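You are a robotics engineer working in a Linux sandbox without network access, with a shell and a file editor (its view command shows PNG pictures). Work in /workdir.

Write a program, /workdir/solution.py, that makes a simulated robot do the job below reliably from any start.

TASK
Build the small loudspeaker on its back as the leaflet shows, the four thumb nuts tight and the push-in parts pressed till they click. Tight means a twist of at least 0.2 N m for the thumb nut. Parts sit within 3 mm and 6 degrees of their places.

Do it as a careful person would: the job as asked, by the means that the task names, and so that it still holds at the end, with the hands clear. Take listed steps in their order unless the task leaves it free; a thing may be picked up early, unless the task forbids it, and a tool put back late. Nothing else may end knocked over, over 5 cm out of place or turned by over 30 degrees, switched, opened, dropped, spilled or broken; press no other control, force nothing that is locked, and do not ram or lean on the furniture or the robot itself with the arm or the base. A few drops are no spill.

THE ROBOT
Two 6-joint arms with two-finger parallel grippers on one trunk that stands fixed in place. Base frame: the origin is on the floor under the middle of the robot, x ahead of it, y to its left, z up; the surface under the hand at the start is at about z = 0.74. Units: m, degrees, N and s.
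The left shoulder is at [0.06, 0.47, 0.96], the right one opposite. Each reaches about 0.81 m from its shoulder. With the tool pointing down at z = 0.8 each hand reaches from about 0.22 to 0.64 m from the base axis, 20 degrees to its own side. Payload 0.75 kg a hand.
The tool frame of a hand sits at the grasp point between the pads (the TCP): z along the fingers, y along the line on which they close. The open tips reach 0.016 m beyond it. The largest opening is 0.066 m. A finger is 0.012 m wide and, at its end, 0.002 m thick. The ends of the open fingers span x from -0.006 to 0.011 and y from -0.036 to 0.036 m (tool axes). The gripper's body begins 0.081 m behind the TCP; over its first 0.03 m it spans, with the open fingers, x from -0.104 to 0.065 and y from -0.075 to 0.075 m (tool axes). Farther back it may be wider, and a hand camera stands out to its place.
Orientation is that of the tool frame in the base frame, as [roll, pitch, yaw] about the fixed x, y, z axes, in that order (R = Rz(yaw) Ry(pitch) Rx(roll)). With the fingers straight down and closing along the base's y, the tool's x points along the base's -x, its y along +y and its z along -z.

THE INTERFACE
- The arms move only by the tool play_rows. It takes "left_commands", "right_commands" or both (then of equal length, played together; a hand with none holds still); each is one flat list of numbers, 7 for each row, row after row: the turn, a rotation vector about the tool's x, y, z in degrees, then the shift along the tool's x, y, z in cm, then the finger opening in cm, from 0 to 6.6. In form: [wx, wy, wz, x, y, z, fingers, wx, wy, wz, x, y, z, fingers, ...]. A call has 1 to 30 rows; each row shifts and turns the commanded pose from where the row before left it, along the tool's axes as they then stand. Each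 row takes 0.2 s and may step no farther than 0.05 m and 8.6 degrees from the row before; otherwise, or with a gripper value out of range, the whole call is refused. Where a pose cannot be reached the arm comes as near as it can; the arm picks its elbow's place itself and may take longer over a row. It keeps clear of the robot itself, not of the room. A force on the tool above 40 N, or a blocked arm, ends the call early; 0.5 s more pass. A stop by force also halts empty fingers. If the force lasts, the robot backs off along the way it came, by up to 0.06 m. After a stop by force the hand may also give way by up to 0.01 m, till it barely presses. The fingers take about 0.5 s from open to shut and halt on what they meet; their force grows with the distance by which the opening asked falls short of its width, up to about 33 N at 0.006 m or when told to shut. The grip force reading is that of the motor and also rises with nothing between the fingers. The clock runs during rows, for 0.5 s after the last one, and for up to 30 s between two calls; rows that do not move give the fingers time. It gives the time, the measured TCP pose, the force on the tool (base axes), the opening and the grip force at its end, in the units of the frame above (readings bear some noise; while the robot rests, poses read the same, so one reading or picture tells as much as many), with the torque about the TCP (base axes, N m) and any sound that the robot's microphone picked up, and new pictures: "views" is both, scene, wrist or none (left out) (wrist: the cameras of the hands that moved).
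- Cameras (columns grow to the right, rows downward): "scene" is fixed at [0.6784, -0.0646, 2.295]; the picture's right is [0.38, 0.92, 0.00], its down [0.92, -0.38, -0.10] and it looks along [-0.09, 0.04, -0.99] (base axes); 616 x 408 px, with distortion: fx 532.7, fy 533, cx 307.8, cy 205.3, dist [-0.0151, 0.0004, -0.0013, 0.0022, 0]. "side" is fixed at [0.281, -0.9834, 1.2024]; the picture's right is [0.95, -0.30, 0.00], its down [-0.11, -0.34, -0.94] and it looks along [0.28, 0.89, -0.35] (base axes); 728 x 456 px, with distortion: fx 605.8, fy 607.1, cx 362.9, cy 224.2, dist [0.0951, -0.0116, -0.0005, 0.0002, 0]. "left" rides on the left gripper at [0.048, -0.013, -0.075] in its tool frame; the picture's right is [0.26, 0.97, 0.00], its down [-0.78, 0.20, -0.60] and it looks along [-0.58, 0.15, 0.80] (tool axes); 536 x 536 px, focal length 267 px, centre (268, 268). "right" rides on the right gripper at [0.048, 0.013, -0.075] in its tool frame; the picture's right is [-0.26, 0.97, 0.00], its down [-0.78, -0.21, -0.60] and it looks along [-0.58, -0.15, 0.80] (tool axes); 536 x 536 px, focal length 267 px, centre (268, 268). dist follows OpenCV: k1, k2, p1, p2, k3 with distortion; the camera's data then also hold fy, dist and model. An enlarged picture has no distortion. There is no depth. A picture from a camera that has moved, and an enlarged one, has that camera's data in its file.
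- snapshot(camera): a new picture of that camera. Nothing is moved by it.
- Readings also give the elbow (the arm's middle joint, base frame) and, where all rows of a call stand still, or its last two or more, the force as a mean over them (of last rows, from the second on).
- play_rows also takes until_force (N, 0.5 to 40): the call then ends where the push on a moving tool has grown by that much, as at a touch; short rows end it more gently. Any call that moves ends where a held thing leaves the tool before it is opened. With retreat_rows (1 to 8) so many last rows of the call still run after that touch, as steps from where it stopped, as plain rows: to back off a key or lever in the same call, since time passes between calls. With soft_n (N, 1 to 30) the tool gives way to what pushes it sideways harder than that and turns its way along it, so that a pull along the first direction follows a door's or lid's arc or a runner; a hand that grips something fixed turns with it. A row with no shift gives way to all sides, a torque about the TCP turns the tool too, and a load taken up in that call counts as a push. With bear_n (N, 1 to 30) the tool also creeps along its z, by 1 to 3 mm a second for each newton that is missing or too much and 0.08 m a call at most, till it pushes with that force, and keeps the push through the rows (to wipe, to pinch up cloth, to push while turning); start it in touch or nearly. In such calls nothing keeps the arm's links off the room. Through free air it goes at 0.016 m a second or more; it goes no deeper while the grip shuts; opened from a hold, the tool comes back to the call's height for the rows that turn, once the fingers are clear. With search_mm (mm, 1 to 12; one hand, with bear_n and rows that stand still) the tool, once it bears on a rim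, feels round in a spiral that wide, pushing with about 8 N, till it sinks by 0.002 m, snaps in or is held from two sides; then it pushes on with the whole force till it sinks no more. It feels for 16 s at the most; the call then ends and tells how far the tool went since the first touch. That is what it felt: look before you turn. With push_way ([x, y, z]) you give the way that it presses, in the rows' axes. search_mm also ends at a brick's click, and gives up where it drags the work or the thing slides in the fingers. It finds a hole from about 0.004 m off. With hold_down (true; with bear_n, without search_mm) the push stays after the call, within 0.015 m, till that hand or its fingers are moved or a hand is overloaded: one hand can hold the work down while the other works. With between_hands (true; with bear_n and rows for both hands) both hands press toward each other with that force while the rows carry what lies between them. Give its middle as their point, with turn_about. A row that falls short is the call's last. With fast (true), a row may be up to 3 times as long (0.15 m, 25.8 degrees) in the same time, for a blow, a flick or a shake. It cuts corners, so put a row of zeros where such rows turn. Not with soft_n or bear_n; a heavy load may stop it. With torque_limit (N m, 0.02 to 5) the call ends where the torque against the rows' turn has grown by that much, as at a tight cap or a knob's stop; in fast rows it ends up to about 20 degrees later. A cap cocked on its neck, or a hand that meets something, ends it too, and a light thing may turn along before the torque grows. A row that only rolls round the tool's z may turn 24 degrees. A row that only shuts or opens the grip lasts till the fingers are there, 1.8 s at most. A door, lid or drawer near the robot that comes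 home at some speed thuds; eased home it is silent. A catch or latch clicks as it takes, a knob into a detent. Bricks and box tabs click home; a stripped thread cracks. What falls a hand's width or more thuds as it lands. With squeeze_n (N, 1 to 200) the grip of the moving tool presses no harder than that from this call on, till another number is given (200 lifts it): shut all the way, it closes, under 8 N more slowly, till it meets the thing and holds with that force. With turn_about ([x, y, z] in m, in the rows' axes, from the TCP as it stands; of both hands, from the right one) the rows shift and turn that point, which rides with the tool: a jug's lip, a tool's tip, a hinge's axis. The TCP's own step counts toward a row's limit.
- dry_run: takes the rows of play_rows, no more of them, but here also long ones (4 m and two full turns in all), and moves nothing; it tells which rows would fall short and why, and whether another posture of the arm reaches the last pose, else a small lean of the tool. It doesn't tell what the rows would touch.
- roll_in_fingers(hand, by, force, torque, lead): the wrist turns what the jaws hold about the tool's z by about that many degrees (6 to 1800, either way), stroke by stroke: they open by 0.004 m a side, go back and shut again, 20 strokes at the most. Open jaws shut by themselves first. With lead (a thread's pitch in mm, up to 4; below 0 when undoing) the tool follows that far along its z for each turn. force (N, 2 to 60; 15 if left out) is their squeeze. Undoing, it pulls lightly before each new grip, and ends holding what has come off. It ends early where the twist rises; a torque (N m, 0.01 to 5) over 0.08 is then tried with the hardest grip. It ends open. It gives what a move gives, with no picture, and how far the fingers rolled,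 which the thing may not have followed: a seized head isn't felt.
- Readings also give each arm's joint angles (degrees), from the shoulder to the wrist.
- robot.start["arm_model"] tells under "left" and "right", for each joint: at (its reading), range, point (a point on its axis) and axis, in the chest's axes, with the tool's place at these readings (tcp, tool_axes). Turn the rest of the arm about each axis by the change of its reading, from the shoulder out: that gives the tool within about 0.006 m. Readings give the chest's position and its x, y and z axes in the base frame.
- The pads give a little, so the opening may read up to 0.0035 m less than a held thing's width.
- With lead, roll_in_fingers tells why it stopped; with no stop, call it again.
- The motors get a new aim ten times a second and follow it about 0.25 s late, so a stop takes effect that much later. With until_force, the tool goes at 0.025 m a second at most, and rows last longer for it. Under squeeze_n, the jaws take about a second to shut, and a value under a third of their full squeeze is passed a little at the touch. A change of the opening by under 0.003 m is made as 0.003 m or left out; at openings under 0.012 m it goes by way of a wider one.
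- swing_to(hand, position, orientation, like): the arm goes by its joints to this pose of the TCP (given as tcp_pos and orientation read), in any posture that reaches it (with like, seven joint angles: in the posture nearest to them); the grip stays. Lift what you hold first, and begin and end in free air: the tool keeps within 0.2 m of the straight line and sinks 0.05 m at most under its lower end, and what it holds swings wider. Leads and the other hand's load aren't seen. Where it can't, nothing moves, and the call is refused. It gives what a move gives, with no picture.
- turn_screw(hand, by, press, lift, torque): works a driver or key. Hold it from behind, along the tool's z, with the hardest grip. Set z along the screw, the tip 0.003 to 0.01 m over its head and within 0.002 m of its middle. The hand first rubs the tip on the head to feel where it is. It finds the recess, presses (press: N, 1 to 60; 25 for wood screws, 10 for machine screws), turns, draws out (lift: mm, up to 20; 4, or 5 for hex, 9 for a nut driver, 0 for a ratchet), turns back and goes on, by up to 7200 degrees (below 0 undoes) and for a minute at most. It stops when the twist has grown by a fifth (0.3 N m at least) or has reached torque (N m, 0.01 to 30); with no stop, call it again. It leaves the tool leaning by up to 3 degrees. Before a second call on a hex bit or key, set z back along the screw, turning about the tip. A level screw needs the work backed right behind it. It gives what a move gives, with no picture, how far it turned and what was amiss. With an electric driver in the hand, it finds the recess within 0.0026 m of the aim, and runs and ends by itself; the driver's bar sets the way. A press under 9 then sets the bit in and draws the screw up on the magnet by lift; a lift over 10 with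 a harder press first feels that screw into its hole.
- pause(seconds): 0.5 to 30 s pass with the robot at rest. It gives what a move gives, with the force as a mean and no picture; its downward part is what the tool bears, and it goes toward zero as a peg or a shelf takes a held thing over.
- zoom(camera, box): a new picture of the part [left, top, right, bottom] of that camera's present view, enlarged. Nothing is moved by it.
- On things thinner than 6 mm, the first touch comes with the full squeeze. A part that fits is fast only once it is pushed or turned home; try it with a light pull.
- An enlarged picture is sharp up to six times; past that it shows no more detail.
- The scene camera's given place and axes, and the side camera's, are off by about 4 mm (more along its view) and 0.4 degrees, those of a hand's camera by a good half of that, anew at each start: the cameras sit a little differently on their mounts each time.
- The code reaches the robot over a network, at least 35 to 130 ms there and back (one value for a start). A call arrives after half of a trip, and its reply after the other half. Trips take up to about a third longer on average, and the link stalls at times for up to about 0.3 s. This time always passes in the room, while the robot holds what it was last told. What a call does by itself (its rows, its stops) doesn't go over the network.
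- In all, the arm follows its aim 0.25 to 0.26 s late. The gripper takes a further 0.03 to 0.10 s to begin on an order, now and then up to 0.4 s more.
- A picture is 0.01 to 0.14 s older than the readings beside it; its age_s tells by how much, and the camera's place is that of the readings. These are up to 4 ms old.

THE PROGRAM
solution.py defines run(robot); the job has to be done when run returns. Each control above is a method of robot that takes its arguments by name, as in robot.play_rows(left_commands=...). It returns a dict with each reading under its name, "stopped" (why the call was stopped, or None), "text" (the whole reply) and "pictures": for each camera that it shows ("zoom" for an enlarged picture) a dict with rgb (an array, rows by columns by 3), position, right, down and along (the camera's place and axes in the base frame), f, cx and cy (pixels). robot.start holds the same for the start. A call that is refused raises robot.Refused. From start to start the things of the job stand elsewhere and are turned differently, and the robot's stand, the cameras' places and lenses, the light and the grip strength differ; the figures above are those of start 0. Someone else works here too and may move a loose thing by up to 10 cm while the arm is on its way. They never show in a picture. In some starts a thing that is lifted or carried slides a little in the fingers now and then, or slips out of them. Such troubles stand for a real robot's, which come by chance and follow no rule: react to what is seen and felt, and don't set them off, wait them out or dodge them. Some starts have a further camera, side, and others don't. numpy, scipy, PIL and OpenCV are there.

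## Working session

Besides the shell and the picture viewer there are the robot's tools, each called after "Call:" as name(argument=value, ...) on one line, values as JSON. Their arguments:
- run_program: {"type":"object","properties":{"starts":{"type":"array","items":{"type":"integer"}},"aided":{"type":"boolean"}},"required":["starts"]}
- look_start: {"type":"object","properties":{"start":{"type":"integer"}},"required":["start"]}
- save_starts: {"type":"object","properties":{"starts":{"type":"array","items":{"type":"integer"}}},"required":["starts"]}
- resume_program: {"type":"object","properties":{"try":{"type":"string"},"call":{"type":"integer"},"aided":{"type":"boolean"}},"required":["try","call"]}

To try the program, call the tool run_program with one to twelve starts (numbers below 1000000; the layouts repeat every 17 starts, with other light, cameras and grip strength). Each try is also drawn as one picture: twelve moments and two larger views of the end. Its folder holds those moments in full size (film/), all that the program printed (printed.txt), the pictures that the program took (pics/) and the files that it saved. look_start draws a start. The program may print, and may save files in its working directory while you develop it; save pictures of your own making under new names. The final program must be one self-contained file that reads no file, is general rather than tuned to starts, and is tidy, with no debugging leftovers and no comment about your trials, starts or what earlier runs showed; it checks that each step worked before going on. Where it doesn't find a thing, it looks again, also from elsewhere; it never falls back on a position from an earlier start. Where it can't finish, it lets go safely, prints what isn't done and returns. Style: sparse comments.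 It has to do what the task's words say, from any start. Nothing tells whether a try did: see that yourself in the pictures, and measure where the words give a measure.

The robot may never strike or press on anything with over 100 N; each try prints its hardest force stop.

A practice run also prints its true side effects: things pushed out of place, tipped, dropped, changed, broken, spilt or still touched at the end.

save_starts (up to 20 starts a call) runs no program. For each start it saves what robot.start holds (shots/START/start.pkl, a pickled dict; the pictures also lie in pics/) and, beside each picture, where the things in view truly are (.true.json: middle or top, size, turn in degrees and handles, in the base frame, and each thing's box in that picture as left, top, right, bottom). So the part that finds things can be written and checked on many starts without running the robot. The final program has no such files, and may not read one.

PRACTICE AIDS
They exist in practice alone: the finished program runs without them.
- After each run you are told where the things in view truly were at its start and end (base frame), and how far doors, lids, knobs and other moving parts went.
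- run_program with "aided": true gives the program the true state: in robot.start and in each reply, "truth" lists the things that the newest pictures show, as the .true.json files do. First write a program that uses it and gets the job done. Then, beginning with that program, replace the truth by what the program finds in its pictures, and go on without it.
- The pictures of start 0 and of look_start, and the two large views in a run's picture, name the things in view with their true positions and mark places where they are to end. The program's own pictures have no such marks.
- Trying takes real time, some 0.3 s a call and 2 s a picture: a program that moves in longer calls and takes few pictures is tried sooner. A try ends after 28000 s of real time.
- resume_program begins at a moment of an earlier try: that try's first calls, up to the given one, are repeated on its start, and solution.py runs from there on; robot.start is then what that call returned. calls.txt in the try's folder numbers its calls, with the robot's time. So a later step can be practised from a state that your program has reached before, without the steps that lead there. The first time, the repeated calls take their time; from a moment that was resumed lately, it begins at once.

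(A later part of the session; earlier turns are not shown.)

```bash
cd /workdir && cat src/j_job.py src/z_debug.py dev.py showfits.py
```

```text
# ---------------------------------------------------------------- the job

class Job:
    def __init__(self, robot):
        self.robot = robot
        self.arms = [Arm(robot, side) for side in HANDS]
        self.bench, self.calibration = Bench(self.arms), Calibration(self.arms)
        self.cabinet = self.anchor = None

    # ------------------------------------------------------------ moving about

    def park(self, arm):
        if not arm.parked:
            inward = -np.sign(arm.shoulder[1])
            T = pose(arm.shoulder + (0, 0.29 * inward, 0.03), turn(EZ * inward * 90 * DEG) @ DOWN)
            self.travel(arm, T, 0)
            arm.parked = True

    def travel(self, arm, T, above=0.06):
        """Takes the tool over everything in between to a place above T."""
        other = self.arms[arm is self.arms[0]]
        if T[0, 3] > STAND[0]:
            self.park(other)
        cloud = hand_cloud(arm.gap if arm.load else arm.opening)
        if arm.load:
            cloud = np.vstack([cloud, apply(arm.hold, arm.load.cloud)])
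        here = arm.pose
        for height in np.arange(0.76, 1.06, 0.012):
            start = arm.drawn_in(shifted(here, EZ * max(0, height - here[2, 3])))
            end = arm.drawn_in(shifted(T, EZ * max(above, height - T[2, 3])))
            qa, qb = inverse(arm.side, start), inverse(arm.side, end)
            steps = int(np.abs((qb - qa) * (1, 1, 1, 0.5, 0.5, 0.5)).max() / (3 * DEG)) + 2
            way = (apply(forward(arm.side, q)[0], cloud) for q in np.linspace(qa, qb, steps))
            if all(X[:, 2].min() > TABLE + 0.03 and self.bench.clearance(np.vstack([X, X - 0.016 * EZ]), [arm.load]) > 0.012
                   for X in way):
                break
        arm.rise(start[2, 3] - here[2, 3] - 0.008)
        arm.swing(end)

    # ------------------------------------------------------------ looking

    def see_work(self, view):
        """Finds the cabinet, or the baffle once that covers it."""
        lift = flat_pose(0, 0, 0 if self.anchor is self.cabinet else RIM * MM)
        others = self.bench.others(view, self.anchor)
        for shift, twist in ((0, 0), (6, 2)):
            self.calibration.loosen(shift, twist)
            T = self.calibration.see_work(view, self.anchor.shape, others)
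            if T is not None:
                self.set_work(T @ inv(lift))
                return True
        return False

    def set_work(self, T):
        self.cabinet.pose = T
        for part in self.bench.parts:
            if part.seat is not None:
                part.pose = T @ part.seat

    def see_part(self, view, part, shift, twist):
        loose = spread(shift, shift, 6, 5, 5, twist) if part.kind == "baffle" else spread(shift, shift, 0.7, 0.5, 0.5, twist)
        cov = loose + self.calibration.doubt(view, part.place) + spread(1, 1, 1, 0.3, 0.3, 0)
        fit = view.find(part.shape, part.pose, cov, self.bench.others(view, part))
        if fit.quality > 0.5:
            part.pose = fit.pose
        return fit.quality > 0.5

    def see_load(self, view, slack=1.0):
        """Finds where the held part sits in the fingers."""
        arm, part = view.arm, view.arm.load
        part.pose = arm.pose @ arm.hold
        A = carry(part.place - apply(arm.pose, PAD)) @ both(arm.pose[:3, :3])
        cov = A @ spread(2 * slack, 0.6, 2 * slack, 2, 4 * slack, 1.5) @ A.T
        fit = view.find(part.shape, part.pose, cov, (), 0.5)
        if fit.quality > 0.45:
            part.pose, arm.hold = fit.pose, inv(arm.pose) @ fit.pose
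            log("hold", part.kind, (arm.hold[:3, 3] * 1000).round(1), arm.hold[:3, 2])  #D
        return fit.quality > 0.45

    def calibrate(self, arm):
        """Looks at the cabinet from a few sides, which tells the errors of the arm's joints."""
        toward = bearing(self.cabinet.place - arm.shoulder)
        reach = min(0.5, arm.radius(self.cabinet.place) - 0.06)
        seen = 0
        for back, aside, spin, tilt in ((0.04, 0, 0, 0), (0, 0.13, -60, 12), (0, -0.13, 60, 12), (0.1, 0, 20, -12)):
            p = arm.shoulder + level(toward) * (reach - back) + level(toward + 90 * DEG) * aside
            R = turn(EZ * (toward + spin * DEG)) @ turn(EY * tilt * DEG) @ DOWN
            self.travel(arm, pose((p[0], p[1], TABLE + 0.21), R), 0)
            seen += self.see_work(arm.look())
            if seen == 1:
                self.calibration.see_fingers(arm)
        if seen < 2:
            raise Trouble(f"the {arm.side} hand's camera does not find the cabinet")

    # ------------------------------------------------------------ handling

    def take(self, part, grasp):
        arm, grip = grasp.arm, grasp.grip
        arm.set_fingers(grip.opening)
        aimed = part.pose @ grasp.taking
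        height = max(0.04, apply(part.pose, part.cloud)[:, 2].max() - aimed[2, 3] + 0.035)
        self.travel(arm, aimed, height + 0.025)
        arm.descend(arm.drawn_in(shifted(aimed, EZ * height)), 0.025)
        view = arm.look()
        if not (self.see_work(view) if part is self.cabinet else self.see_part(view, part, 6, 5)):
            raise Trouble(f"the {part.kind} is not where it was")
        T = part.pose @ grasp.taking
        for _ in range(3):
            miss = arm.descend(T)
            if norm(miss[:2]) < 0.002 and abs(miss[2]) < 0.002:
                break
        if part.kind == "tweeter" or part.kind == "knob": arm.look()  #D
        arm.set_fingers(0, grip.squeeze)
        log("GRIP", part.kind, "gap", arm.gap * 1000, "width", grip.width * 1000)  #D
        if not -0.008 < arm.gap - grip.width < 0.004:
            raise Trouble(f"the fingers did not close on the {part.kind}")
        slip = inv(T) @ arm.pose
        arm.load, arm.hold = part, inv(grasp.tool @ pose(slip[:3, 3] * (1, 0, 1), slip[:3, :3]))

    def lift(self, arm):
        arm.rise(0.03)
        if not self.see_load(arm.look()):
            log("LOAD NOT SEEN")  #D

    def let_go(self, arm, opening):
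        part, arm.load = arm.load, None
        part.pose = arm.pose @ arm.hold
        arm.set_fingers(opening)
        arm.rise(max(0.02, apply(part.pose, part.cloud)[:, 2].max() - arm.pose[2, 3] + 0.025))

    def put_down(self, grasp, rest):
        arm, part = grasp.arm, grasp.arm.load
        T = rest @ inv(arm.hold)
        self.travel(arm, T)
        arm.descend(shifted(T, EZ * 0.012))
        arm.sink(0.015 + max(0, arm.pose[2, 3] - T[2, 3] - 0.012))
        self.let_go(arm, grasp.grip.opening)
        part.pose = pose((*part.place[:2], rest[2, 3]), rest[:3, :3])

    def relay(self, part, fitters):
        plan = self.bench.relay(part, fitters)
        if plan is None:
            raise Trouble(f"no hand can get at the {part.kind}")
        grasp, rest = plan
        log("RELAY", part.kind, grasp.arm.side, "tilt", grasp.tilt / DEG, "pen", grasp.grip.penalty, part.place, rest[:3, 3], rest[:3, 2])  #D
        self.take(part, grasp)
        self.lift(grasp.arm)
        self.put_down(grasp, rest)
        grasp.arm.look(); truth_of(self, part.kind)  #D

    def move_cabinet(self):
        cabinet, bench = self.cabinet, self.bench
        site = bench.site(cabinet)
        log("SITE", site[:3, 3], bearing(site[:3, 0]) / DEG)  #D
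        bench.reserved = bench.swept(cabinet, site)
        for part in bench.in_the_way(bench.reserved):
            seats = [np.array(seat) * MM for kind, seat in SEATS if kind == part.kind]
            self.relay(part, {arm for seat in seats for arm in bench.fitters(part.kind, site, seat)})
        bench.reserved = None
        for _ in range(5):
            miss = offset(site, cabinet.pose)
            log("CABINET miss", miss[:3] * 1000, miss[5] / DEG)  #D
            if norm(miss[:2]) < 0.008 and abs(miss[5]) < 4 * DEG:
                break
            rough = abs(miss[5]) > 20 * DEG or norm(miss[:2]) > 0.1
            grasp, way = bench.haul(cabinet, shifted(site, EX * 0.02 * rough))
            arm = grasp.arm
            log("HAUL", arm.side, grasp.grip.point, grasp.tilt / DEG, len(way))  #D
            self.take(cabinet, grasp)
            first = arm.command @ inv(arm.aim(way[0] @ grasp.tool))
            arm.play(*((first @ arm.aim(T @ grasp.tool), 0.012) for T in way[1:]))
            arm.play((nudged(arm.command, offset(way[-1] @ grasp.tool, arm.pose) * (1, 1, 0, 0, 0, 1)), 0.008))
            self.let_go(arm, grasp.grip.opening)
            cabinet.pose = self.calibration.work = flat_pose(*cabinet.place[:2], TABLE, bearing(cabinet.pose[:3, 0]))
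            self.calibration.loosen(12, 6)
            self.view_work(arm)
            truth_of(self, "cabinet")  #D

    def view_work(self, arm):
        toward = bearing(self.cabinet.place - arm.shoulder)
        p = self.cabinet.place - level(toward) * 0.05 + EZ * 0.21
        self.travel(arm, pose(p, turn(EZ * toward) @ DOWN), 0)
        if not self.see_work(arm.look()):
            raise Trouble("the cabinet is not where it was")

    # ------------------------------------------------------------ fitting

    def align(self, arm, S):
        """Holds the load just above its seat, lined up by the hand's camera."""
        part = arm.load
        hover = shifted(S, EZ * ((FIRST_TOUCH[part.kind] + 4) * MM - S[2, 3]))
        self.travel(arm, self.cabinet.pose @ hover @ inv(arm.hold))
        for k in range(6):
            view = arm.look()
            self.see_load(view, 0.5)
            self.see_work(view)
            T = self.cabinet.pose @ hover @ inv(arm.hold)
            miss = offset(arm.pose @ arm.hold, self.cabinet.pose @ hover)
            log("ALIGN", part.kind, k, *mmdeg(miss))  #D
            truth_of(self, part.kind)  #D
            if k and norm(miss[:2]) < 0.0006 and abs(miss[2]) < 0.003:
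                break
            arm.descend(T)

    def height_of_load(self, arm, S):
        return (inv(self.cabinet.pose @ S) @ arm.pose @ arm.hold)[2, 3]

    def fit_in(self, arm, S, grip):
        part = arm.load
        self.align(arm, S)
        arm.sink(self.height_of_load(arm, S) + 0.003)
        log("SUNK", part.kind, self.height_of_load(arm, S) * 1000)  #D
        self.finish(arm, S, grip)
        part.seat = S
        self.set_work(self.cabinet.pose)

    def install(self, kind, seat):
        bench = self.bench
        fitters = bench.fitters(kind, self.cabinet.pose, seat)
        for _ in range(5):
            part = min(bench.loose(kind), key=lambda p: bench.work_left(p.place, p.pose[:3, 2], fitters))
            grasp = bench.direct(part, self.cabinet.pose, seat)
            if grasp is None:
                self.relay(part, fitters)
                continue
            log("INSTALL", kind, grasp.arm.side, part.place)  #D
            S = bench.seat_for(part, grasp, self.cabinet.pose, seat)[1]
            self.take(part, grasp)
            self.lift(grasp.arm)
            self.fit_in(grasp.arm, S, grasp.grip)
            if kind == "baffle":
                self.anchor, self.calibration.work = part, self.calibration.work @ S
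                self.calibration.loosen(1, 0.4)
            return


import pickle, time, base64, traceback
np.set_printoptions(precision=3, suppress=True, linewidth=200)
FITS, CALLS = [], [0]
LOG = []
def log(*a):
    LOG.append(' '.join(str(np.round(x, 3) if isinstance(x, (float, np.ndarray)) else x) for x in (CALLS[0], *a)))
def flush():
    open('log.txt', 'w').write('\n'.join(LOG) + '\n'); pickle.dump(FITS, open('fits.pkl', 'wb'))
def register():
    import sys, types
    m = sys.modules['sol'] = types.ModuleType('sol')
    for k, v in list(globals().items()):
        if isinstance(v, type) and v.__module__ == __name__: v.__module__ = 'sol'; setattr(m, k, v)
def resume(robot):
    register()
    if not RESUME: return None
    job = pickle.loads(base64.b64decode(RESUME[1])); CALLS[0] = RESUME[0]; attach(job, robot); return job
def log_fit(view, shape, prior, fit, others):
    name = lambda s: ([k for k, v in SHAPES.items() if v is s] + ['fingers'])[0]
    d = offset(fit.pose, prior)
    log('fit', len(FITS), name(shape), 'q', round(fit.quality, 2), 'n', fit.count, *mmdeg(d))
    FITS.append(dict(call=CALLS[0], key=view.key, camera=view.camera, kind=name(shape), prior=prior, pose=fit.pose, quality=fit.quality,
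                     gap=view.arm.gap if view.arm else None, tool=view.arm.pose if view.arm else None, others=[(name(s), T) for s, T in others]))
KIND = {'speaker cabinet': 'cabinet', 'damping block': 'block', 'speaker baffle': 'baffle', 'crossover board': 'board', 'thumb nut': 'nut', 'woofer': 'woofer', 'tweeter': 'tweeter', 'bass vent': 'vent', 'level knob': 'knob'}
def truepose(t):
    k = KIND[t['name']]; c = np.array(t['centre'])
    if t['tilt'] > 45:
        R = turn(EZ * (t['yaw'] + 180) * DEG) @ turn(EY * t['tilt'] * DEG); return pose(c - R[:, 2] * t['size'][2] / 2, R)
    return flat_pose(c[0], c[1], c[2] - t['size'][2] / 2 if k == 'baffle' else t['foot_top_z'][0], t['yaw'] * DEG)
class Counted:
    def __init__(s, robot): s.robot, s.start, s.Refused, s.truth = robot, robot.start, robot.Refused, robot.start.get('truth')
    def __getattr__(s, n):
        def f(**kw):
            CALLS[0] += 1
            r = getattr(s.robot, n)(**kw)
            if r.get('truth'): s.truth = r['truth']
            return r
        return f
def checkpoint(job, tag):
    robot = job.robot
    for o in (job, *job.arms): o.robot = None
    for p in job.bench.parts: p.shape = None
    pickle.dump(job, open(f'ck_{CALLS[0]}.pkl', 'wb'))
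    attach(job, robot)
    log('CHECKPOINT', tag); flush()
def attach(job, robot):
    for o in (job, *job.arms): o.robot = robot
    for p in job.bench.parts: p.shape = SHAPES[p.kind]
def truth_of(job, kind):
    for t in job.robot.truth or []:
        if KIND.get(t['name']) == kind: log('TRUTH', kind, t['centre'], t['yaw'], t['tilt'], t['foot_top_z'])
def mmdeg(d): return [' '.join('%.1f' % x for x in v).join('[]') for v in (d[:3] * 1000, d[3:] / DEG)]
import pickle,json,glob,os,sys,time
for f in sorted(glob.glob('/workdir/src/[a-z]_*.py')): exec(open(f).read())
np.set_printoptions(precision=2, suppress=True, linewidth=200)
KIND={'speaker cabinet':'cabinet','damping block':'block','speaker baffle':'baffle','crossover board':'board','thumb nut':'nut','woofer':'woofer','tweeter':'tweeter','bass vent':'vent','level knob':'knob'}
def loadpic(f):
    p=json.load(open(f[:-3]+'json')); p['rgb']=cv2.imread(f)[:,:,::-1].copy(); return p
def truepose(t):
    k=KIND[t['name']]; c=np.array(t['centre'])
    if k=='vent' and t['tilt']>45:
        R=turn(EZ*(t['yaw']+180)*DEG)@turn(EY*t['tilt']*DEG); return pose(c-R[:,2]*.0255,R)
    return flat_pose(c[0],c[1],c[2]-t['size'][2]/2 if k=='baffle' else t['foot_top_z'][0],t['yaw']*DEG)
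def draw(v,items,scale=1,crop=None):
    im=cv2.resize(v.rgb.astype(np.uint8)[:,:,::-1],None,fx=scale,fy=scale,interpolation=cv2.INTER_CUBIC).copy()
    U=[]
    for shape,T,others in items:
        P,n,st=v.edges(shape,T,others)
        if len(P)==0: continue
        uv=v.project(apply(T,P))[0]; pl,di=v.candidates(uv,n,st,3,.7); ok=((np.abs(pl)<1.2)*di).max(1)>.2
        U.append((uv+.5)*scale)
        for u,o in zip((uv+.5)*scale-.5,ok): cv2.circle(im,tuple(int(x) for x in u*16),14,(0,255,0) if o else (255,0,255),-1,cv2.LINE_AA,4)
    if crop and not U: return cv2.resize(im,(crop,crop))
    if crop and U:
        U=np.vstack(U); c=(U.min(0)+U.max(0))/2; w=np.ptp(U,axis=0).max()*.6+10
        s=crop/2/w; im=cv2.warpAffine(im,np.array([[s,0,crop/2-s*c[0]],[0,s,crop/2-s*c[1]]]),(crop,crop),flags=cv2.INTER_AREA)
    return im
def sheet(ims,cols,out='/tmp/m.png'):
    h=max(i.shape[0] for i in ims); w=max(i.shape[1] for i in ims)
    M=np.zeros(((len(ims)+cols-1)//cols*h,cols*w,3),np.uint8)
    for k,i in enumerate(ims): r,c=divmod(k,cols); M[r*h:r*h+i.shape[0],c*w:c*w+i.shape[1]]=i
    cv2.imwrite(out,M)
def tcp(r,h): return pose(r[h+'_tcp_pos'],Rotation.from_euler('xyz',r[h+'_orientation'],degrees=True).as_matrix())
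def run_views(d):
    """yield (index, camera name, picture, last reading)"""
    L=pickle.load(open(d+'/log.pkl','rb')); fs=sorted(glob.glob(d+'/pics/*.png')); last=L[0][2]
    J={f:json.load(open(f[:-3]+'json')) for f in fs}
    for i,(n,kw,r) in enumerate(L):
        if 'left_tcp_pos' in r: last=r
        for c,p in r['pictures'].items():
            for f in fs:
                if f.endswith(c+'.png') and np.allclose(J[f]['position'],p['position']) and J[f]['cx']==p['cx'] and J[f]['age_s']==p['age_s']:
                    yield i,kw.get('camera',c),f,last,L[0][2]; break
from scipy.spatial import cKDTree
def bundle(kind,views,poses,cov,iters=(5,5,4,3,2,2),fixed=(),priors=None):
    par=dict(PAR[kind]); keys=[k for k in par if k not in fixed]; par0=dict(par); priors=priors or list(poses)
    for reach in iters:
        s=make(kind,par); S=[make(kind,{**par,k:par[k]+1e-3}) for k in keys]
        Hs=np.eye(len(keys))*.05; gs=np.array([par0[k]-par[k] for k in keys])*.05; Q=[]
        for i,v in enumerate(views):
            F=v.fit(s,priors[i],cov,start=poses[i],reach=4); T=poses[i]=F.pose; Q.append(F.quality)
            P,n,st=v.edges(s,T)
            if len(P)<8: continue
            X=apply(T,P); pl,di=v.candidates(v.project(X)[0],n,st,int(reach*v.zoom+1),.7*v.zoom**.5)
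            vote=di/(1+(pl/(reach*.5*v.zoom))**2)**2; k=vote.argmax(1); rows=np.arange(len(P)); miss=pl[rows,k]; w=vote[rows,k]
            J=v.jacobian(X,T[:3,3],n); eye=apply(inv(T),v.camera[:3,3]); pit=lambda p:4.0*norm(p-eye)/v.f
            idx=cKDTree(s.outline(eye,pit)[0]).query(P)[1]; N0=len(s.outline(eye,pit)[0])
            K=[]
            for s2 in S:
                O=s2.outline(eye,pit)[0]; dP=(O[idx] if len(O)==N0 else O[cKDTree(O).query(P)[1]])-P
                dP[np.linalg.norm(dP,axis=1)>5e-6]=0
                K.append(((dP/1e-3)@T[:3,:3].T*J[:,:3]).sum(1))
            K=np.array(K).T; A=(J.T*w)@J+np.linalg.inv(cov); B=(J.T*w)@K; Ai=np.linalg.inv(A)
            Hs+=(K.T*w)@K-B.T@Ai@B; gs+=K.T@(w*miss)-B.T@Ai@(J.T@(w*miss))
        d=np.linalg.solve(Hs,gs)
        for k,x in zip(keys,d): par[k]+=np.clip(x,-2,2)
    print(kind,'q',round(np.mean(Q),2),', '.join(f'{k}={par[k]:.2f}' for k in par))
    return par
View.zoom=1
def rect(v,T,z,x0,x1,y0,y1,k=5,grid=10):
    X,Y=np.meshgrid(np.arange(x0,x1,1/k),np.arange(y1,y0,-1/k))
    uv=v.project(apply(T,np.stack([X,Y,0*X+z],-1)*MM))[0].astype(np.float32)
    im=cv2.remap(v.rgb.astype(np.uint8)[:,:,::-1],uv,None,cv2.INTER_CUBIC)
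    return im
def gridon(im,x0,x1,y0,y1,k,grid=10):
    for x in range(int(np.ceil(x0/grid))*grid,int(x1),grid):
        for y in range(int(np.ceil(y0/grid))*grid,int(y1),grid): cv2.circle(im,(int((x-x0)*k),int((y1-y)*k)),1,(255,255,0),-1)
        cv2.putText(im,str(x),(int((x-x0)*k)-10,10),0,.35,(255,255,255))
    for y in range(int(np.ceil(y0/grid))*grid,int(y1),grid): cv2.putText(im,str(y),(0,int((y1-y)*k)+4),0,.35,(255,255,255))
    return im
def scene_view(p):
    if 'dist' in p:
        K=np.array([[p['f'],0,p['cx']-.5],[0,p['fy'],p['cy']-.5],[0,0,1]]); K2=K.copy(); K2[1,1]=p['f']
        p=dict(p,rgb=cv2.undistort(p['rgb'],K,np.array(p['dist'],float),None,K2))
    return View(p)

class FakeRobot:
    def __init__(s,n): s.start=pickle.load(open(f'/workdir/shots/{n}/start.pkl','rb'))
def true_parts(n):
    th={}
    for f in glob.glob(f'/workdir/shots/{n}/pics/*.true.json'):
        for t in json.load(open(f))['things']: th[(t['name'],tuple(t['centre']))]=t
    return [Part(KIND[t['name']],truepose(t)) for t in th.values() if t['name'] in KIND]
COL={'cabinet':(0,60,130),'baffle':(60,60,60),'block':(150,150,150),'board':(0,150,0),'nut':(0,190,230),'woofer':(0,0,0),'tweeter':(200,0,0),'vent':(0,0,255),'knob':(255,0,255)}
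def plan_picture(parts,lines=(),k=400,label=''):
    im=np.full((int(.75*k),int(1.3*k),3),255,np.uint8); P=lambda p:(int((.65-p[1])*k),int((.9-p[0])*k))
    for h in HANDS: cv2.circle(im,P(SHOULDER[h]),int(.57*k),(0,200,0),1)
    for p in parts:
        cv2.polylines(im,[np.array([P(x) for x in outline_of(apply(p.pose,p.cloud))])],True,COL[p.kind],2)
        if p.kind in('cabinet','baffle'): cv2.circle(im,P(apply(p.pose,[-.05,0,0])),int(.045*k),COL[p.kind],1)
    for pts,c in lines: cv2.polylines(im,[np.array([P(x) for x in pts])],len(pts)>2,c,1)
    cv2.putText(im,label,(5,20),0,.6,(0,0,0),2); return im
"""showfits.py rundir size cols call|first-last ... : overlays of the fits made in those calls"""
exec(open('/workdir/dev.py').read())
d=sys.argv[1]; size=int(sys.argv[2]); cols=int(sys.argv[3]); F=pickle.load(open(d+'/fits.pkl','rb'))
J={f:json.load(open(f)) for f in glob.glob(d+'/pics/*.json') if 'true' not in f}
want=[]
for a in sys.argv[4:]:
    if a in SHAPES: want+=[f['call'] for f in F if f['kind']==a]; continue
    a=[int(x) for x in a.split('-')]; want+=[f['call'] for f in F if a[0]<=f['call']<=a[-1]]
ims=[]
for c in dict.fromkeys(want):
    L=[f for f in F if f['call']==c]; k=L[0]['key']
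    fn=[f for f,j in J.items() if np.allclose(j['position'],k[0]) and j['age_s']==k[1] and j['cx']==k[2]][-1][:-4]+'png'
    p=loadpic(fn); sc=size/p['rgb'].shape[1]; im=cv2.resize(p['rgb'][:,:,::-1],None,fx=sc,fy=sc,interpolation=cv2.INTER_CUBIC)
    for n,f in enumerate(L):
        v=View(p,f['camera'])
        if f['kind']=='fingers': shape=fingers_shape(f['gap'],False)
        else:
            shape=SHAPES[f['kind']]
            if f['gap'] is not None: v.fingers=[(fingers_shape(f['gap']),f['tool'])]
        P,nn,st=v.edges(shape,f['pose'],[(SHAPES[k],T) for k,T in f['others']])
        if len(P):
            uv=v.project(apply(f['pose'],P))[0]; pl,di=v.candidates(uv,nn,st,3,.7); ok=((np.abs(pl)<1.2)*di).max(1)>.2
            for u,o in zip((uv+.5)*sc-.5,ok): cv2.circle(im,tuple(int(x) for x in u*16),12,(0,255,0) if o else (255,0,255),-1,cv2.LINE_AA,4)
        cv2.putText(im,f"{c} {f['kind']} {f['quality']:.2f}",(3,im.shape[0]-6-16*n),0,.5,(0,255,255))
    ims.append(im)
sheet(ims,cols)
```

```bash
cd /workdir && ls runs/011_start9 && grep -v " call " runs/011_start9/log.txt | cut -c1-170 | head -230
```

```text
calls.txt
ck_125.pkl
ck_156.pkl
ck_20.pkl
ck_206.pkl
ck_63.pkl
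ck_93.pkl
film
film.png
fits.pkl
log.txt
pics
printed.txt
solution.py
3 fit 0 cabinet q 0.94 n 704 [-8.1 -4.5 3.3] [-0.3 0.3 -1.6]
3 offsets left [ 0.3  0.3  0.1  0.4 -0.3 -1.1] [-0.0 -0.0 0.3]
4 fit 1 fingers q 1.0 n 125 [-1.4 1.8 3.7] [-0.0 0.0 0.1]
4 offsets left [ 0.3 -0.1  0.   0.3  0.2 -1.2] [-2.4 0.1 3.9]
6 fit 2 cabinet q 0.94 n 741 [-1.1 0.9 0.9] [-0.1 0.3 0.1]
6 offsets left [ 0.1 -0.  -0.   0.5 -0.  -1.7] [-2.4 0.2 3.8]
8 fit 3 cabinet q 0.89 n 468 [0.5 0.0 -0.8] [0.1 -0.2 -0.1]
8 offsets left [ 0.1 -0.1  0.   0.5 -0.  -1.8] [-2.5 0.2 3.7]
10 fit 4 cabinet q 0.92 n 423 [-0.1 -0.1 -0.8] [0.0 -0.1 -0.0]
10 offsets left [ 0.1 -0.  -0.1  0.5  0.  -1.8] [-2.5 0.3 3.7]
13 fit 5 cabinet q 0.93 n 546 [6.9 6.0 5.3] [0.2 -2.7 0.4]
13 offsets right [-1.2  0.2  0.2  1.9  1.4 -1. ] [-0.1 -0.4 -0.5]
14 fit 6 fingers q 0.88 n 124 [-1.9 0.9 4.2] [0.1 -0.1 0.2]
14 offsets right [-0.9 -0.2  0.   1.9  1.8 -1. ] [-1.1 -2.4 3.4]
16 fit 7 cabinet q 0.89 n 600 [-1.3 -0.7 0.2] [-0.3 -0.4 -0.1]
16 offsets right [-1.3 -0.2 -0.   2.1  1.9 -1.5] [-1.1 -2.3 3.4]
18 fit 8 cabinet q 0.89 n 656 [-1.5 1.1 0.7] [0.0 0.2 -0.0]
18 offsets right [-1.3 -0.1 -0.2  2.   1.8 -1.5] [-1.2 -2.3 3.3]
20 fit 9 cabinet q 0.9 n 837 [0.7 0.6 0.1] [-0.0 -0.0 -0.1]
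20 offsets right [-1.3 -0.2  0.   2.   1.7 -1.4] [-1.2 -2.3 3.3]
20 TRUTH cabinet [0.399, -0.079, 0.785] 85.0 0 [0.74, 0.831]
20 [398.8   -79.851 739.975]
20 CHECKPOINT calibrated
20 SITE [0.295 0.025 0.74 ] 90.0
20 RELAY block left tilt -10.0 pen 0.1 [0.39 0.11 0.74] [0.47 0.19 0.74] [0. 0. 1.]
24 descend miss [-1.8 2.2 -2.7] [0.3 0.3 0.1] lead [-0.1 -0.1  0.  -0.1 -0.3 -0.2]
25 fit 10 block q 0.71 n 143 [5.3 -3.6 -0.1] [-0.1 0.1 -0.4]
26 descend miss [-0.5 -0.0 -1.3] [0.2 0.0 0.4] lead [-0.  -0.2  0.1 -0.4 -0.3  0.5]
27 GRIP block gap 40.7 width 40.4
30 fit 11 block q 0.58 n 207 [-0.2 0.1 0.5] [-0.0 0.3 -0.3]
30 hold block [ 4.1 -0.1 19.3] [-0.172  0.    -0.985]
32 descend miss [-0.5 0.4 1.3] [-0.1 0.1 -0.2] lead [-0.1 -0.  -0.1 -0.1 -0.5  0. ]
37 TRUTH block [0.469, 0.191, 0.752] -48.0 0 [0.74, 0.764]
37 TRUTH block [0.519, 0.455, 0.752] 46.0 0 [0.74, 0.764]
37 CABINET miss [-104.178  104.573    0.099] 5.296
37 HAUL left [0.124 0.    0.056] 0.0 11
41 descend miss [0.8 -1.1 -2.7] [-0.1 -0.1 -0.1] lead [-0.1 -0.4  0.1 -0.2 -0.1 -0. ]
42 fit 12 cabinet q 0.77 n 388 [-1.4 0.9 0.9] [-0.1 0.0 -0.0]
42 offsets left [-0.2 -0.   0.   0.5 -0.  -1.9] [-2.4 0.2 3.8]
43 descend miss [-0.6 1.1 0.2] [0.1 0.1 0.0] lead [-0.1 -0.1 -0.3 -0.2  0.  -0. ]
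44 GRIP cabinet gap 11.9 width 11.6
51 fit 13 cabinet q 0.91 n 653 [0.6 2.1 0.6] [-0.0 -0.0 0.3]
51 offsets left [-0.2 -0.   0.1  0.5 -0.1 -1.9] [-2.4 0.2 3.8]
51 TRUTH cabinet [0.319, 0.024, 0.785] 91.0 0 [0.74, 0.831]
51 CABINET miss [-23.902   0.161  -0.464] -1.078
51 HAUL left [0.124 0.    0.056] 0.0 11
54 descend miss [0.6 -1.5 1.8] [0.0 -0.0 -0.1] lead [-0.  -0.2  0.2 -0.2 -0.4 -0. ]
55 fit 14 cabinet q 0.72 n 388 [-1.1 -0.9 0.2] [-0.1 0.0 0.0]
55 offsets left [-0.2 -0.   0.   0.5 -0.1 -1.9] [-2.4 0.2 3.8]
56 descend miss [-0.1 -0.3 0.8] [-0.1 -0.4 0.0] lead [ 0.1  0.1 -0.1 -0.6 -0.   0.4]
57 GRIP cabinet gap 11.9 width 11.6
63 fit 15 cabinet q 0.88 n 658 [3.5 0.7 0.5] [-0.0 -0.0 1.5]
63 offsets left [-0.2 -0.   0.   0.5 -0.1 -1.9] [-2.4 0.2 3.8]
63 TRUTH cabinet [0.302, 0.026, 0.785] 93.0 0 [0.74, 0.831]
63 CABINET miss [-6.788 -0.705 -0.415] -2.494
63 CHECKPOINT board
63 INSTALL board left [0.57  0.258 0.74 ]
66 descend miss [-1.2 1.7 -3.0] [-0.3 0.5 -0.1] lead [-0.1 -0.1 -0.4 -0.1  0.  -0.2]
67 fit 16 board q 0.95 n 300 [1.8 -1.2 0.4] [-0.2 0.1 -0.5]
68 descend miss [0.5 -0.3 0.4] [-0.0 0.0 -0.3] lead [-0.1 -0.2 -0.1 -0.  -0.2 -0.6]
69 GRIP board gap 30.1 width 29.4
72 fit 17 board q 0.83 n 375 [-0.6 0.6 -0.1] [-0.1 -0.6 -0.7]
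72 hold board [ 0.8  0.  24.1] [-0.008  0.004 -1.   ]
75 fit 18 board q 0.9 n 377 [-0.1 -0.1 0.2] [-0.2 0.1 -0.1]
75 hold board [ 0.7 -0.1 23.9] [-0.005  0.006 -1.   ]
75 fit 19 cabinet q 0.84 n 679 [0.1 -0.5 0.5] [-0.1 0.0 0.1]
75 offsets left [-0.2 -0.   0.1  0.5 -0.1 -1.9] [-2.4 0.2 3.8]
75 ALIGN board 0 [-1.0 4.8 79.8] [1.8 1.3 0.2]
75 TRUTH board [0.297, 0.102, 0.86] 93.0 2 [0.846, 0.874]
76 descend miss [0.6 -0.5 -0.1] [0.0 -0.3 0.3] lead [-0.1 -0.3 -0.  -0.4 -0.1 -0. ]
77 fit 20 board q 0.87 n 376 [-0.0 -0.0 0.0] [-0.2 -0.0 -0.0]
77 hold board [ 0.6 -0.1 23.9] [-0.002  0.005 -1.   ]
77 fit 21 cabinet q 0.84 n 460 [0.6 0.0 0.2] [0.0 0.1 0.1]
77 offsets left [-0.2 -0.   0.1  0.5 -0.1 -1.9] [-2.4 0.2 3.8]
77 ALIGN board 1 [1.5 -0.8 -0.2] [-0.5 -0.5 0.2]
77 TRUTH board [0.299, 0.097, 0.78] 93.0 1 [0.767, 0.793]
78 descend miss [0.5 0.2 0.2] [0.0 0.3 0.2] lead [-0.3 -0.3  0.2 -0.  -0.4 -0.2]
79 fit 22 board q 0.87 n 377 [-0.0 0.0 0.0] [0.1 -0.0 -0.0]
79 hold board [ 0.6 -0.1 23.9] [-0.003  0.005 -1.   ]
79 fit 23 cabinet q 0.75 n 563 [0.4 0.0 0.6] [-0.1 0.0 0.1]
79 offsets left [-0.2 -0.   0.1  0.5 -0.1 -1.9] [-2.4 0.2 3.8]
79 ALIGN board 2 [1.8 -0.4 0.2] [0.0 0.2 0.2]
79 TRUTH board [0.3, 0.097, 0.781] 93.0 0 [0.768, 0.793]
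80 descend miss [-1.1 -1.0 0.0] [-0.0 -0.1 -0.2] lead [-0.  -0.3  0.2 -0.  -0.3 -0.2]
81 fit 24 board q 0.86 n 378 [0.0 -0.0 -0.0] [-0.0 0.0 -0.0]
81 hold board [ 0.6 -0.1 23.9] [-0.003  0.006 -1.   ]
81 fit 25 cabinet q 0.71 n 579 [0.1 -0.0 0.3] [-0.1 0.1 0.0]
81 offsets left [-0.2 -0.   0.1  0.5 -0.1 -1.9] [-2.4 0.2 3.8]
81 ALIGN board 3 [0.2 -1.4 0.4] [-0.2 -0.2 -0.1]
81 TRUTH board [0.298, 0.096, 0.781] 93.0 0 [0.768, 0.794]
82 descend miss [1.0 -0.2 -0.5] [0.1 -0.2 -0.1] lead [-0.1 -0.5  0.4 -0.3 -0.3 -0. ]
83 fit 26 board q 0.87 n 376 [-0.0 -0.0 0.0] [-0.0 -0.0 -0.0]
83 hold board [ 0.6 -0.1 23.9] [-0.002  0.005 -1.   ]
83 fit 27 cabinet q 0.8 n 482 [0.2 -0.2 0.3] [0.0 0.0 0.0]
83 offsets left [-0.2 -0.   0.   0.5 -0.2 -1.9] [-2.4 0.2 3.8]
83 ALIGN board 4 [2.3 -0.2 -0.5] [-0.1 -0.4 -0.0]
83 TRUTH board [0.3, 0.097, 0.78] 93.0 0 [0.767, 0.793]
84 descend miss [0.5 1.1 0.3] [0.3 0.0 -0.1] lead [-0.1 -0.5  0.4 -0.5 -0.7 -0.1]
85 fit 28 board q 0.87 n 376 [-0.0 0.0 -0.0] [0.0 -0.0 -0.0]
85 hold board [ 0.6 -0.1 23.9] [-0.003  0.005 -1.   ]
85 fit 29 cabinet q 0.85 n 565 [0.2 -0.3 0.4] [0.0 0.0 0.0]
85 offsets left [-0.2  0.   0.   0.5 -0.2 -1.9] [-2.4 0.2 3.8]
85 ALIGN board 5 [1.9 1.1 0.5] [0.1 -0.1 -0.0]
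85 TRUTH board [0.3, 0.098, 0.781] 93.0 0 [0.768, 0.794]
86 descend miss [-1.3 0.1 0.6] [-0.4 0.1 0.1] lead [-0.1 -0.2 -0.  -0.1 -0.2 -0.2]
87 SUNK board -0.008
88 TRUTH board [0.298, 0.097, 0.77] 93.0 1 [0.757, 0.782]
89 BORE -0.108
93 TRUTH board [0.298, 0.097, 0.77] 93.0 0 [0.757, 0.782]
93 TRUTH cabinet [0.302, 0.026, 0.785] 93.0 0 [0.74, 0.831]
93 CHECKPOINT block
93 INSTALL block left [0.469 0.19  0.74 ]
98 descend miss [0.5 -0.0 -0.0] [0.2 0.2 -0.1] lead [-0.1 -0.4  0.4 -0.2 -0.6 -0.3]
99 fit 30 block q 0.89 n 130 [-1.0 -0.4 -0.7] [0.4 -0.4 0.4]
100 descend miss [-1.0 -0.2 -1.1] [-0.1 -0.0 0.2] lead [-0.1 -0.3 -0.  -0.  -0.2 -0.2]
101 GRIP block gap 49.5 width 49.4
104 fit 31 block q 0.33 n 208 [-2.9 -2.8 0.1] [1.7 -1.8 0.1]
104 LOAD NOT SEEN
107 fit 32 block q 0.6 n 204 [-1.0 -0.0 -0.5] [0.9 1.8 -0.9]
107 hold block [-0.1  0.1 23.1] [ 0.031  0.013 -0.999]
107 fit 33 cabinet q 0.75 n 399 [0.4 -0.8 -0.3] [0.0 0.0 -0.0]
107 offsets left [-0.2  0.1 -0.1  0.5 -0.1 -2. ] [-2.5 0.2 3.8]
107 ALIGN block 0 [-0.7 2.7 77.6] [1.5 2.0 -0.2]
107 TRUTH block [0.328, -0.021, 0.85] 94.0 1 [0.838, 0.862]
107 TRUTH block [0.519, 0.455, 0.752] 46.0 0 [0.74, 0.764]
108 descend miss [-0.0 -0.1 0.1] [0.1 0.1 0.0] lead [-0.1 -0.4  0.3 -0.  -0.5 -0.1]
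109 fit 34 block q 0.66 n 206 [1.6 0.5 0.4] [-0.1 -2.9 0.7]
109 hold block [ 1.6 -0.3 22.7] [-0.02   0.008 -1.   ]
109 fit 35 cabinet q 0.78 n 568 [0.3 -0.6 -0.2] [-0.0 0.0 -0.1]
109 offsets left [-0.2  0.1 -0.1  0.5 -0.  -2. ] [-2.5 0.2 3.8]
109 ALIGN block 1 [2.8 -0.8 0.5] [-0.3 -2.9 0.9]
109 TRUTH block [0.329, -0.024, 0.773] 94.0 2 [0.759, 0.786]
109 TRUTH block [0.519, 0.455, 0.752] 46.0 0 [0.74, 0.764]
110 descend miss [0.2 -0.4 0.7] [-0.1 -0.0 0.1] lead [-0.1 -0.4  0.2 -0.  -0.4 -0.1]
111 fit 36 block q 0.46 n 206 [1.6 -0.1 -0.4] [-0.1 -3.0 0.4]
111 hold block [ 3.3 -0.1 23. ] [-0.073  0.003 -0.997]
111 fit 37 cabinet q 0.79 n 570 [0.1 -0.3 -0.2] [-0.1 -0.2 0.0]
111 offsets left [-0.2  0.1 -0.2  0.5 -0.  -2. ] [-2.5 0.2 3.9]
111 ALIGN block 2 [3.2 -2.2 -0.0] [-0.5 -2.9 0.3]
111 TRUTH block [0.328, -0.025, 0.773] 93.0 1 [0.76, 0.786]
111 TRUTH block [0.519, 0.455, 0.752] 46.0 0 [0.74, 0.764]
112 descend miss [0.6 1.6 -0.7] [0.3 -0.2 -0.2] lead [-0.1 -0.3 -0.  -0.3 -0.4 -0.2]
113 fit 38 block q 0.5 n 206 [1.6 0.1 -0.0] [0.3 -3.8 0.0]
113 hold block [ 4.8 -0.1 22.9] [-0.139  0.005 -0.99 ]
113 fit 39 cabinet q 0.74 n 544 [0.0 -0.1 0.1] [-0.1 -0.1 0.0]
113 offsets left [-0.2  0.1 -0.2  0.5  0.  -2. ] [-2.5 0.2 3.8]
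113 ALIGN block 3 [3.2 0.5 -0.8] [0.3 -4.1 -0.1]
113 TRUTH block [0.328, -0.023, 0.772] 93.0 3 [0.759, 0.786]
113 TRUTH block [0.519, 0.455, 0.752] 46.0 0 [0.74, 0.764]
114 descend miss [-0.4 -0.4 -1.8] [0.2 0.1 0.1] lead [-0.  -0.7  0.4 -0.3 -0.6 -0.1]
115 fit 40 block q 0.38 n 210 [2.2 -0.3 -0.4] [-0.8 -0.2 0.4]
115 fit 41 cabinet q 0.66 n 549 [-0.0 0.1 -0.2] [-0.1 0.0 -0.1]
115 offsets left [-0.2  0.1 -0.2  0.5 -0.  -2. ] [-2.5 0.2 3.8]
115 ALIGN block 4 [0.3 -1.6 -1.4] [-0.1 -0.0 0.2]
115 TRUTH block [0.326, -0.025, 0.772] 93.0 8 [0.757, 0.787]
115 TRUTH block [0.519, 0.455, 0.752] 46.0 0 [0.74, 0.764]
116 descend miss [-0.2 2.4 -2.7] [0.5 0.4 0.4] lead [-0.2 -0.9  0.3 -0.2 -0.9  0.2]
117 fit 42 block q 0.41 n 209 [1.5 -0.4 -0.3] [-1.0 -1.8 0.1]
117 fit 43 cabinet q 0.6 n 531 [0.2 -0.2 0.1] [-0.1 0.1 -0.0]
117 fit 44 cabinet q 0.6 n 529 [0.2 -0.2 0.2] [-0.0 0.1 -0.1]
117 ALIGN block 5 [0.9 1.5 -2.4] [0.2 0.4 0.4]
117 TRUTH block [0.326, -0.022, 0.771] 93.0 8 [0.756, 0.785]
117 TRUTH block [0.519, 0.455, 0.752] 46.0 0 [0.74, 0.764]
118 descend miss [-0.1 -1.1 -0.6] [-0.3 -0.4 -0.3] lead [-0.1 -0.8  0.  -0.4 -0.3  0. ]
119 SUNK block 5.264
120 TRUTH block [0.327, -0.027, 0.769] 93.0 6 [0.754, 0.784]
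120 TRUTH block [0.519, 0.455, 0.752] 46.0 0 [0.74, 0.764]
121 BORE 3.874
125 TRUTH block [0.327, -0.024, 0.768] 92.0 11 [0.75, 0.786]
125 TRUTH block [0.519, 0.455, 0.752] 46.0 0 [0.74, 0.764]
125 TRUTH cabinet [0.302, 0.026, 0.785] 93.0 0 [0.74, 0.831]
125 CHECKPOINT block
125 INSTALL block left [0.517 0.457 0.74 ]
129 descend miss [2.6 -0.4 5.3] [-0.1 -0.8 0.2] lead [-0.1 -0.2  0.1 -0.3 -0.3  0.2]
130 fit 45 block q 0.79 n 136 [3.2 -2.6 -0.8] [0.1 0.1 -0.3]
131 descend miss [0.0 -0.8 -0.2] [-0.2 -0.1 -0.2] lead [-0.  -0.2  0.1 -0.1 -0.1 -0.2]
132 GRIP block gap 49.5 width 49.4
135 fit 46 block q 0.47 n 205 [-0.3 0.2 -0.7] [2.4 2.5 0.1]
135 hold block [ 2.6  0.  23.6] [-0.062 -0.003 -0.998]
138 fit 47 block q 0.77 n 202 [0.2 0.1 -0.2] [0.5 -0.3 -0.1]
138 hold block [ 2.4  0.1 23.7] [-0.056 -0.01  -0.998]
138 fit 48 cabinet q 0.74 n 459 [-0.9 0.9 0.1] [0.2 0.1 0.2]
138 offsets left [-0.2  0.1 -0.1  0.6 -0.  -2. ] [-2.5 0.2 3.9]
138 ALIGN block 0 [0.0 3.5 77.6] [1.0 0.1 -0.5]
138 TRUTH block [0.327, -0.024, 0.768] 92.0 11 [0.75, 0.786]
138 TRUTH block [0.279, -0.022, 0.85] 92.0 3 [0.837, 0.864]
139 descend miss [0.6 1.2 -0.4] [0.2 -0.4 -0.0] lead [ 0.  -0.1 -0.2 -0.5  0.1  0. ]
140 fit 49 block q 0.57 n 202 [-0.1 -0.2 0.0] [-0.4 0.3 -0.2]
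140 hold block [ 2.6 -0.1 23.7] [-0.061 -0.003 -0.998]
140 fit 50 cabinet q 0.69 n 327 [-0.5 -0.2 -0.4] [0.1 0.1 -0.0]
140 offsets left [-0.3  0.1 -0.1  0.6 -0.  -2. ] [-2.4 0.3 3.9]
140 ALIGN block 1 [1.2 1.2 -0.3] [-0.1 -0.1 -0.1]
140 TRUTH block [0.327, -0.024, 0.768] 92.0 11 [0.75, 0.786]
140 TRUTH block [0.28, -0.024, 0.772] 93.0 4 [0.759, 0.786]
141 descend miss [-1.7 -0.4 0.4] [0.1 0.6 -0.0] lead [ 0.  -0.3  0.2  0.  -0.5 -0.3]
142 fit 51 block q 0.6 n 206 [-1.5 -0.3 -0.1] [-0.8 2.8 -0.3]
142 hold block [ 4.1 -0.3 23.7] [-0.11   0.008 -0.994]
142 fit 52 cabinet q 0.75 n 335 [-0.5 -0.2 -0.1] [0.1 0.1 0.0]
142 offsets left [-0.3  0.1 -0.1  0.6 -0.  -2. ] [-2.4 0.3 3.9]
142 ALIGN block 2 [-3.1 -0.6 -0.1] [-0.7 3.4 -0.3]
142 TRUTH block [0.327, -0.024, 0.768] 92.0 11 [0.75, 0.786]
142 TRUTH block [0.278, -0.026, 0.773] 93.0 3 [0.76, 0.786]
143 descend miss [1.3 0.4 -1.2] [-0.2 -0.2 0.3] lead [-0.1 -0.3 -0.1 -0.1 -0.1 -0. ]
144 fit 53 block q 0.61 n 207 [1.1 0.3 0.6] [0.7 -4.2 0.2]
144 hold block [ 2.8 -0.1 23.3] [-0.037  0.    -0.999]
144 fit 54 cabinet q 0.82 n 332 [-0.1 -0.1 -0.2] [0.0 0.0 0.0]
144 offsets left [-0.3  0.1 -0.1  0.6 -0.  -2. ] [-2.4 0.3 3.9]
144 ALIGN block 3 [2.3 0.6 -0.8] [0.5 -4.3 0.4]
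144 TRUTH block [0.327, -0.024, 0.768] 92.0 11 [0.75, 0.786]
144 TRUTH block [0.281, -0.025, 0.772] 93.0 7 [0.757, 0.786]
145 descend miss [-0.5 -0.2 -0.3] [-0.0 -0.0 -0.2] lead [-0.  -0.3 -0.1 -0.1 -0.  -0.2]
146 fit 55 block q 0.53 n 208 [-2.5 -0.0 -0.2] [0.3 1.1 0.1]
146 hold block [ 5.3 -0.  23.4] [-0.055 -0.006 -0.998]
146 fit 56 cabinet q 0.69 n 319 [-0.1 -0.1 -0.1] [0.0 0.1 -0.1]
146 offsets left [-0.3  0.1 -0.1  0.6 -0.  -2. ] [-2.4 0.3 3.9]
146 ALIGN block 4 [-2.7 -0.5 -0.6] [0.4 0.9 0.0]
146 TRUTH block [0.327, -0.024, 0.768] 92.0 11 [0.75, 0.786]
146 TRUTH block [0.279, -0.026, 0.772] 93.0 2 [0.759, 0.785]
147 descend miss [-0.3 0.3 0.2] [0.2 0.0 0.2] lead [ 0.  -0.4  0.1 -0.2 -0.4  0.1]
148 fit 57 block q 0.45 n 207 [1.3 0.0 0.3] [0.1 -2.6 -0.2]
148 hold block [ 4.  -0.1 23.2] [-0.009 -0.005 -1.   ]
148 fit 58 cabinet q 0.77 n 315 [-0.1 -0.3 -0.1] [0.1 0.1 -0.1]
148 offsets left [-0.3  0.1 -0.1  0.6 -0.  -2. ] [-2.4 0.3 3.9]
148 ALIGN block 5 [1.0 0.3 0.7] [0.2 -2.6 0.1]
148 TRUTH block [0.328, -0.024, 0.768] 93.0 11 [0.75, 0.786]
148 TRUTH block [0.282, -0.025, 0.773] 93.0 3 [0.76, 0.786]
149 descend miss [0.1 0.7 -1.2] [0.1 0.0 -0.1] lead [-0.  -0.4 -0.  -0.2 -0.3 -0. ]
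150 SUNK block -0.649
151 TRUTH block [0.328, -0.024, 0.768] 93.0 11 [0.75, 0.786]
151 TRUTH block [0.281, -0.026, 0.762] 93.0 1 [0.75, 0.775]
```

```bash
cd /workdir && grep -v " call " runs/011_start9/log.txt | grep -v "offsets\|TRUTH block" | cut -c1-170 | sed -n '/^15[2-9]/,$p' | head -90; python3 showfits.py runs/011_start9 400 4 99 104 107 109 113 135 138 144
```

```text
152 BORE -1.152
156 TRUTH cabinet [0.302, 0.027, 0.785] 93.0 0 [0.74, 0.831]
156 CHECKPOINT baffle
156 RELAY baffle right tilt -20.0 pen 0.0 [ 0.695 -0.46   0.753] [ 0.53 -0.38  0.74] [0. 0. 1.]
161 descend miss [-3.4 -0.5 -7.9] [-0.2 1.0 0.1] lead [-0.1 -0.5  0.1 -0.2 -0.5 -0. ]
162 fit 59 baffle q 0.76 n 421 [-6.2 -7.3 2.6] [-3.5 0.3 -0.7]
163 descend miss [0.0 0.4 0.2] [-0.1 -0.1 -0.0] lead [-0.2 -0.5  0.1 -0.  -0.5 -0.2]
164 GRIP baffle gap 43.3 width 44.2
168 fit 60 baffle q 0.85 n 333 [0.0 0.0 0.1] [-0.1 -0.6 1.6]
168 hold baffle [  5.1 -17.2  14.7] [-0.335 -0.001 -0.942]
171 descend miss [-0.1 -2.7 -0.3] [-0.2 -0.3 -0.1] lead [ 0.1 -0.2 -0.3  0.1 -0.   0. ]
176 TRUTH baffle [0.53, -0.382, 0.754] -151.0 1 [0.74, 0.768]
176 INSTALL baffle right [ 0.532 -0.384  0.74 ]
180 descend miss [1.4 2.7 1.4] [0.1 -0.1 -0.2] lead [-0.2 -0.3  0.1  0.  -0.2 -0.4]
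181 fit 61 baffle q 0.89 n 471 [-7.0 -0.4 4.0] [0.4 -1.1 -0.3]
182 descend miss [0.3 -0.4 0.7] [-0.1 0.0 0.3] lead [-0.2 -0.3  0.2  0.2 -0.4 -0.3]
183 GRIP baffle gap 43.1 width 44.2
186 fit 62 baffle q 0.77 n 335 [0.5 -0.5 0.5] [-0.9 -0.6 -0.0]
186 hold baffle [ 2.2 17.4 16.9] [ 0.019  0.    -1.   ]
189 fit 63 baffle q 0.6 n 336 [-0.1 0.0 0.0] [0.0 0.1 0.0]
189 hold baffle [ 2.2 17.4 16.9] [ 0.021  0.001 -1.   ]
189 fit 64 cabinet q 0.74 n 149 [0.8 2.3 0.5] [0.3 -0.2 -0.2]
189 ALIGN baffle 0 [-1.9 -4.0 48.2] [-1.9 0.8 -0.1]
189 TRUTH baffle [0.299, 0.022, 0.894] 93.0 2 [0.877, 0.91]
190 descend miss [-0.9 -0.4 -2.2] [-0.1 0.3 -0.1] lead [-0.2 -0.4 -0.  -0.1 -0.3 -0.3]
191 fit 65 baffle q 0.5 n 334 [-0.0 -0.0 -0.1] [-0.1 -0.1 0.0]
191 hold baffle [ 2.1 17.4 16.9] [ 0.02  -0.001 -1.   ]
191 fit 66 cabinet q 0.32 n 35 [0.4 0.1 -0.5] [-0.1 0.0 -0.1]
191 fit 67 cabinet q 0.43 n 47 [-8.1 1.2 1.2] [0.1 0.0 1.1]
191 ALIGN baffle 1 [-1.0 1.5 -2.5] [-0.5 0.3 -0.1]
191 TRUTH baffle [0.299, 0.027, 0.843] 93.0 0 [0.831, 0.855]
192 descend miss [0.2 -0.8 -4.0] [-0.4 0.3 -0.0] lead [-0.1 -0.9  0.1 -0.1 -0.4 -0.3]
193 fit 68 baffle q 0.49 n 334 [0.1 -0.0 -0.0] [0.1 -0.3 -0.0]
193 hold baffle [ 2.2 17.4 17. ] [ 0.014  0.    -1.   ]
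193 fit 69 cabinet q 0.44 n 30 [0.7 0.7 -0.0] [-0.0 0.0 -0.7]
193 fit 70 cabinet q 0.48 n 31 [0.7 0.7 -0.0] [0.0 -0.0 -0.7]
193 ALIGN baffle 2 [0.3 0.5 -4.5] [-0.6 -0.1 -0.1]
193 TRUTH baffle [0.301, 0.026, 0.841] 93.0 0 [0.829, 0.853]
194 descend miss [0.2 -0.6 -4.3] [-0.2 0.0 0.3] lead [-0.1 -1.2 -0.1 -0.1 -0.2  0. ]
195 fit 71 baffle q 0.5 n 332 [0.0 0.0 -0.0] [0.3 -0.0 -0.0]
195 hold baffle [ 2.2 17.4 17. ] [ 0.014  0.006 -1.   ]
195 fit 72 cabinet q 0.49 n 35 [0.5 0.5 -0.1] [-0.0 -0.0 0.1]
195 fit 73 cabinet q 0.44 n 30 [0.7 0.1 0.1] [0.0 -0.0 0.0]
195 ALIGN baffle 3 [0.5 0.9 -4.5] [-0.2 -0.0 0.3]
195 TRUTH baffle [0.301, 0.026, 0.841] 93.0 0 [0.829, 0.853]
196 descend miss [-0.1 -0.7 0.5] [-0.2 0.2 0.1] lead [ 0.  -1.2  0.1 -0.2 -0.5  0.2]
197 fit 74 baffle q 0.51 n 332 [-0.0 0.0 -0.0] [0.0 0.0 -0.0]
197 hold baffle [ 2.2 17.4 17.1] [ 0.014  0.006 -1.   ]
197 fit 75 cabinet q 0.33 n 52 [-10.0 -0.3 -0.1] [-0.0 -0.0 1.1]
197 fit 76 cabinet q 0.37 n 39 [-0.2 18.0 -0.0] [0.0 -0.0 -0.5]
197 ALIGN baffle 4 [-0.4 1.1 -0.2] [-0.4 0.2 0.0]
197 TRUTH baffle [0.3, 0.026, 0.845] 93.0 0 [0.833, 0.858]
198 descend miss [0.8 1.5 1.7] [0.3 -0.1 -0.2] lead [ 0.  -1.2  0.5 -0.2 -0.5 -0.1]
199 fit 77 baffle q 0.51 n 332 [0.0 0.0 0.0] [-0.0 0.0 0.0]
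199 hold baffle [ 2.2 17.3 17.1] [ 0.014  0.006 -1.   ]
199 fit 78 cabinet q 0.43 n 45 [-1.4 3.9 -0.2] [-0.0 -0.0 -2.1]
199 fit 79 cabinet q 0.4 n 37 [-1.4 3.4 -0.0] [-0.0 0.0 -2.4]
199 ALIGN baffle 5 [0.6 3.3 1.5] [0.0 -0.2 -0.2]
199 TRUTH baffle [0.301, 0.029, 0.847] 93.0 0 [0.834, 0.86]
200 descend miss [0.1 -0.9 -3.2] [-0.1 0.0 0.1] lead [ 0.1 -1.3  0.  -0.2 -0.1  0.1]
201 SUNK baffle 2.307
202 TRUTH baffle [0.301, 0.027, 0.825] 93.0 0 [0.812, 0.838]
206 TRUTH baffle [0.301, 0.027, 0.824] 93.0 0 [0.812, 0.835]
206 TRUTH cabinet [0.301, 0.026, 0.785] 93.0 0 [0.74, 0.831]
206 CHECKPOINT end
```

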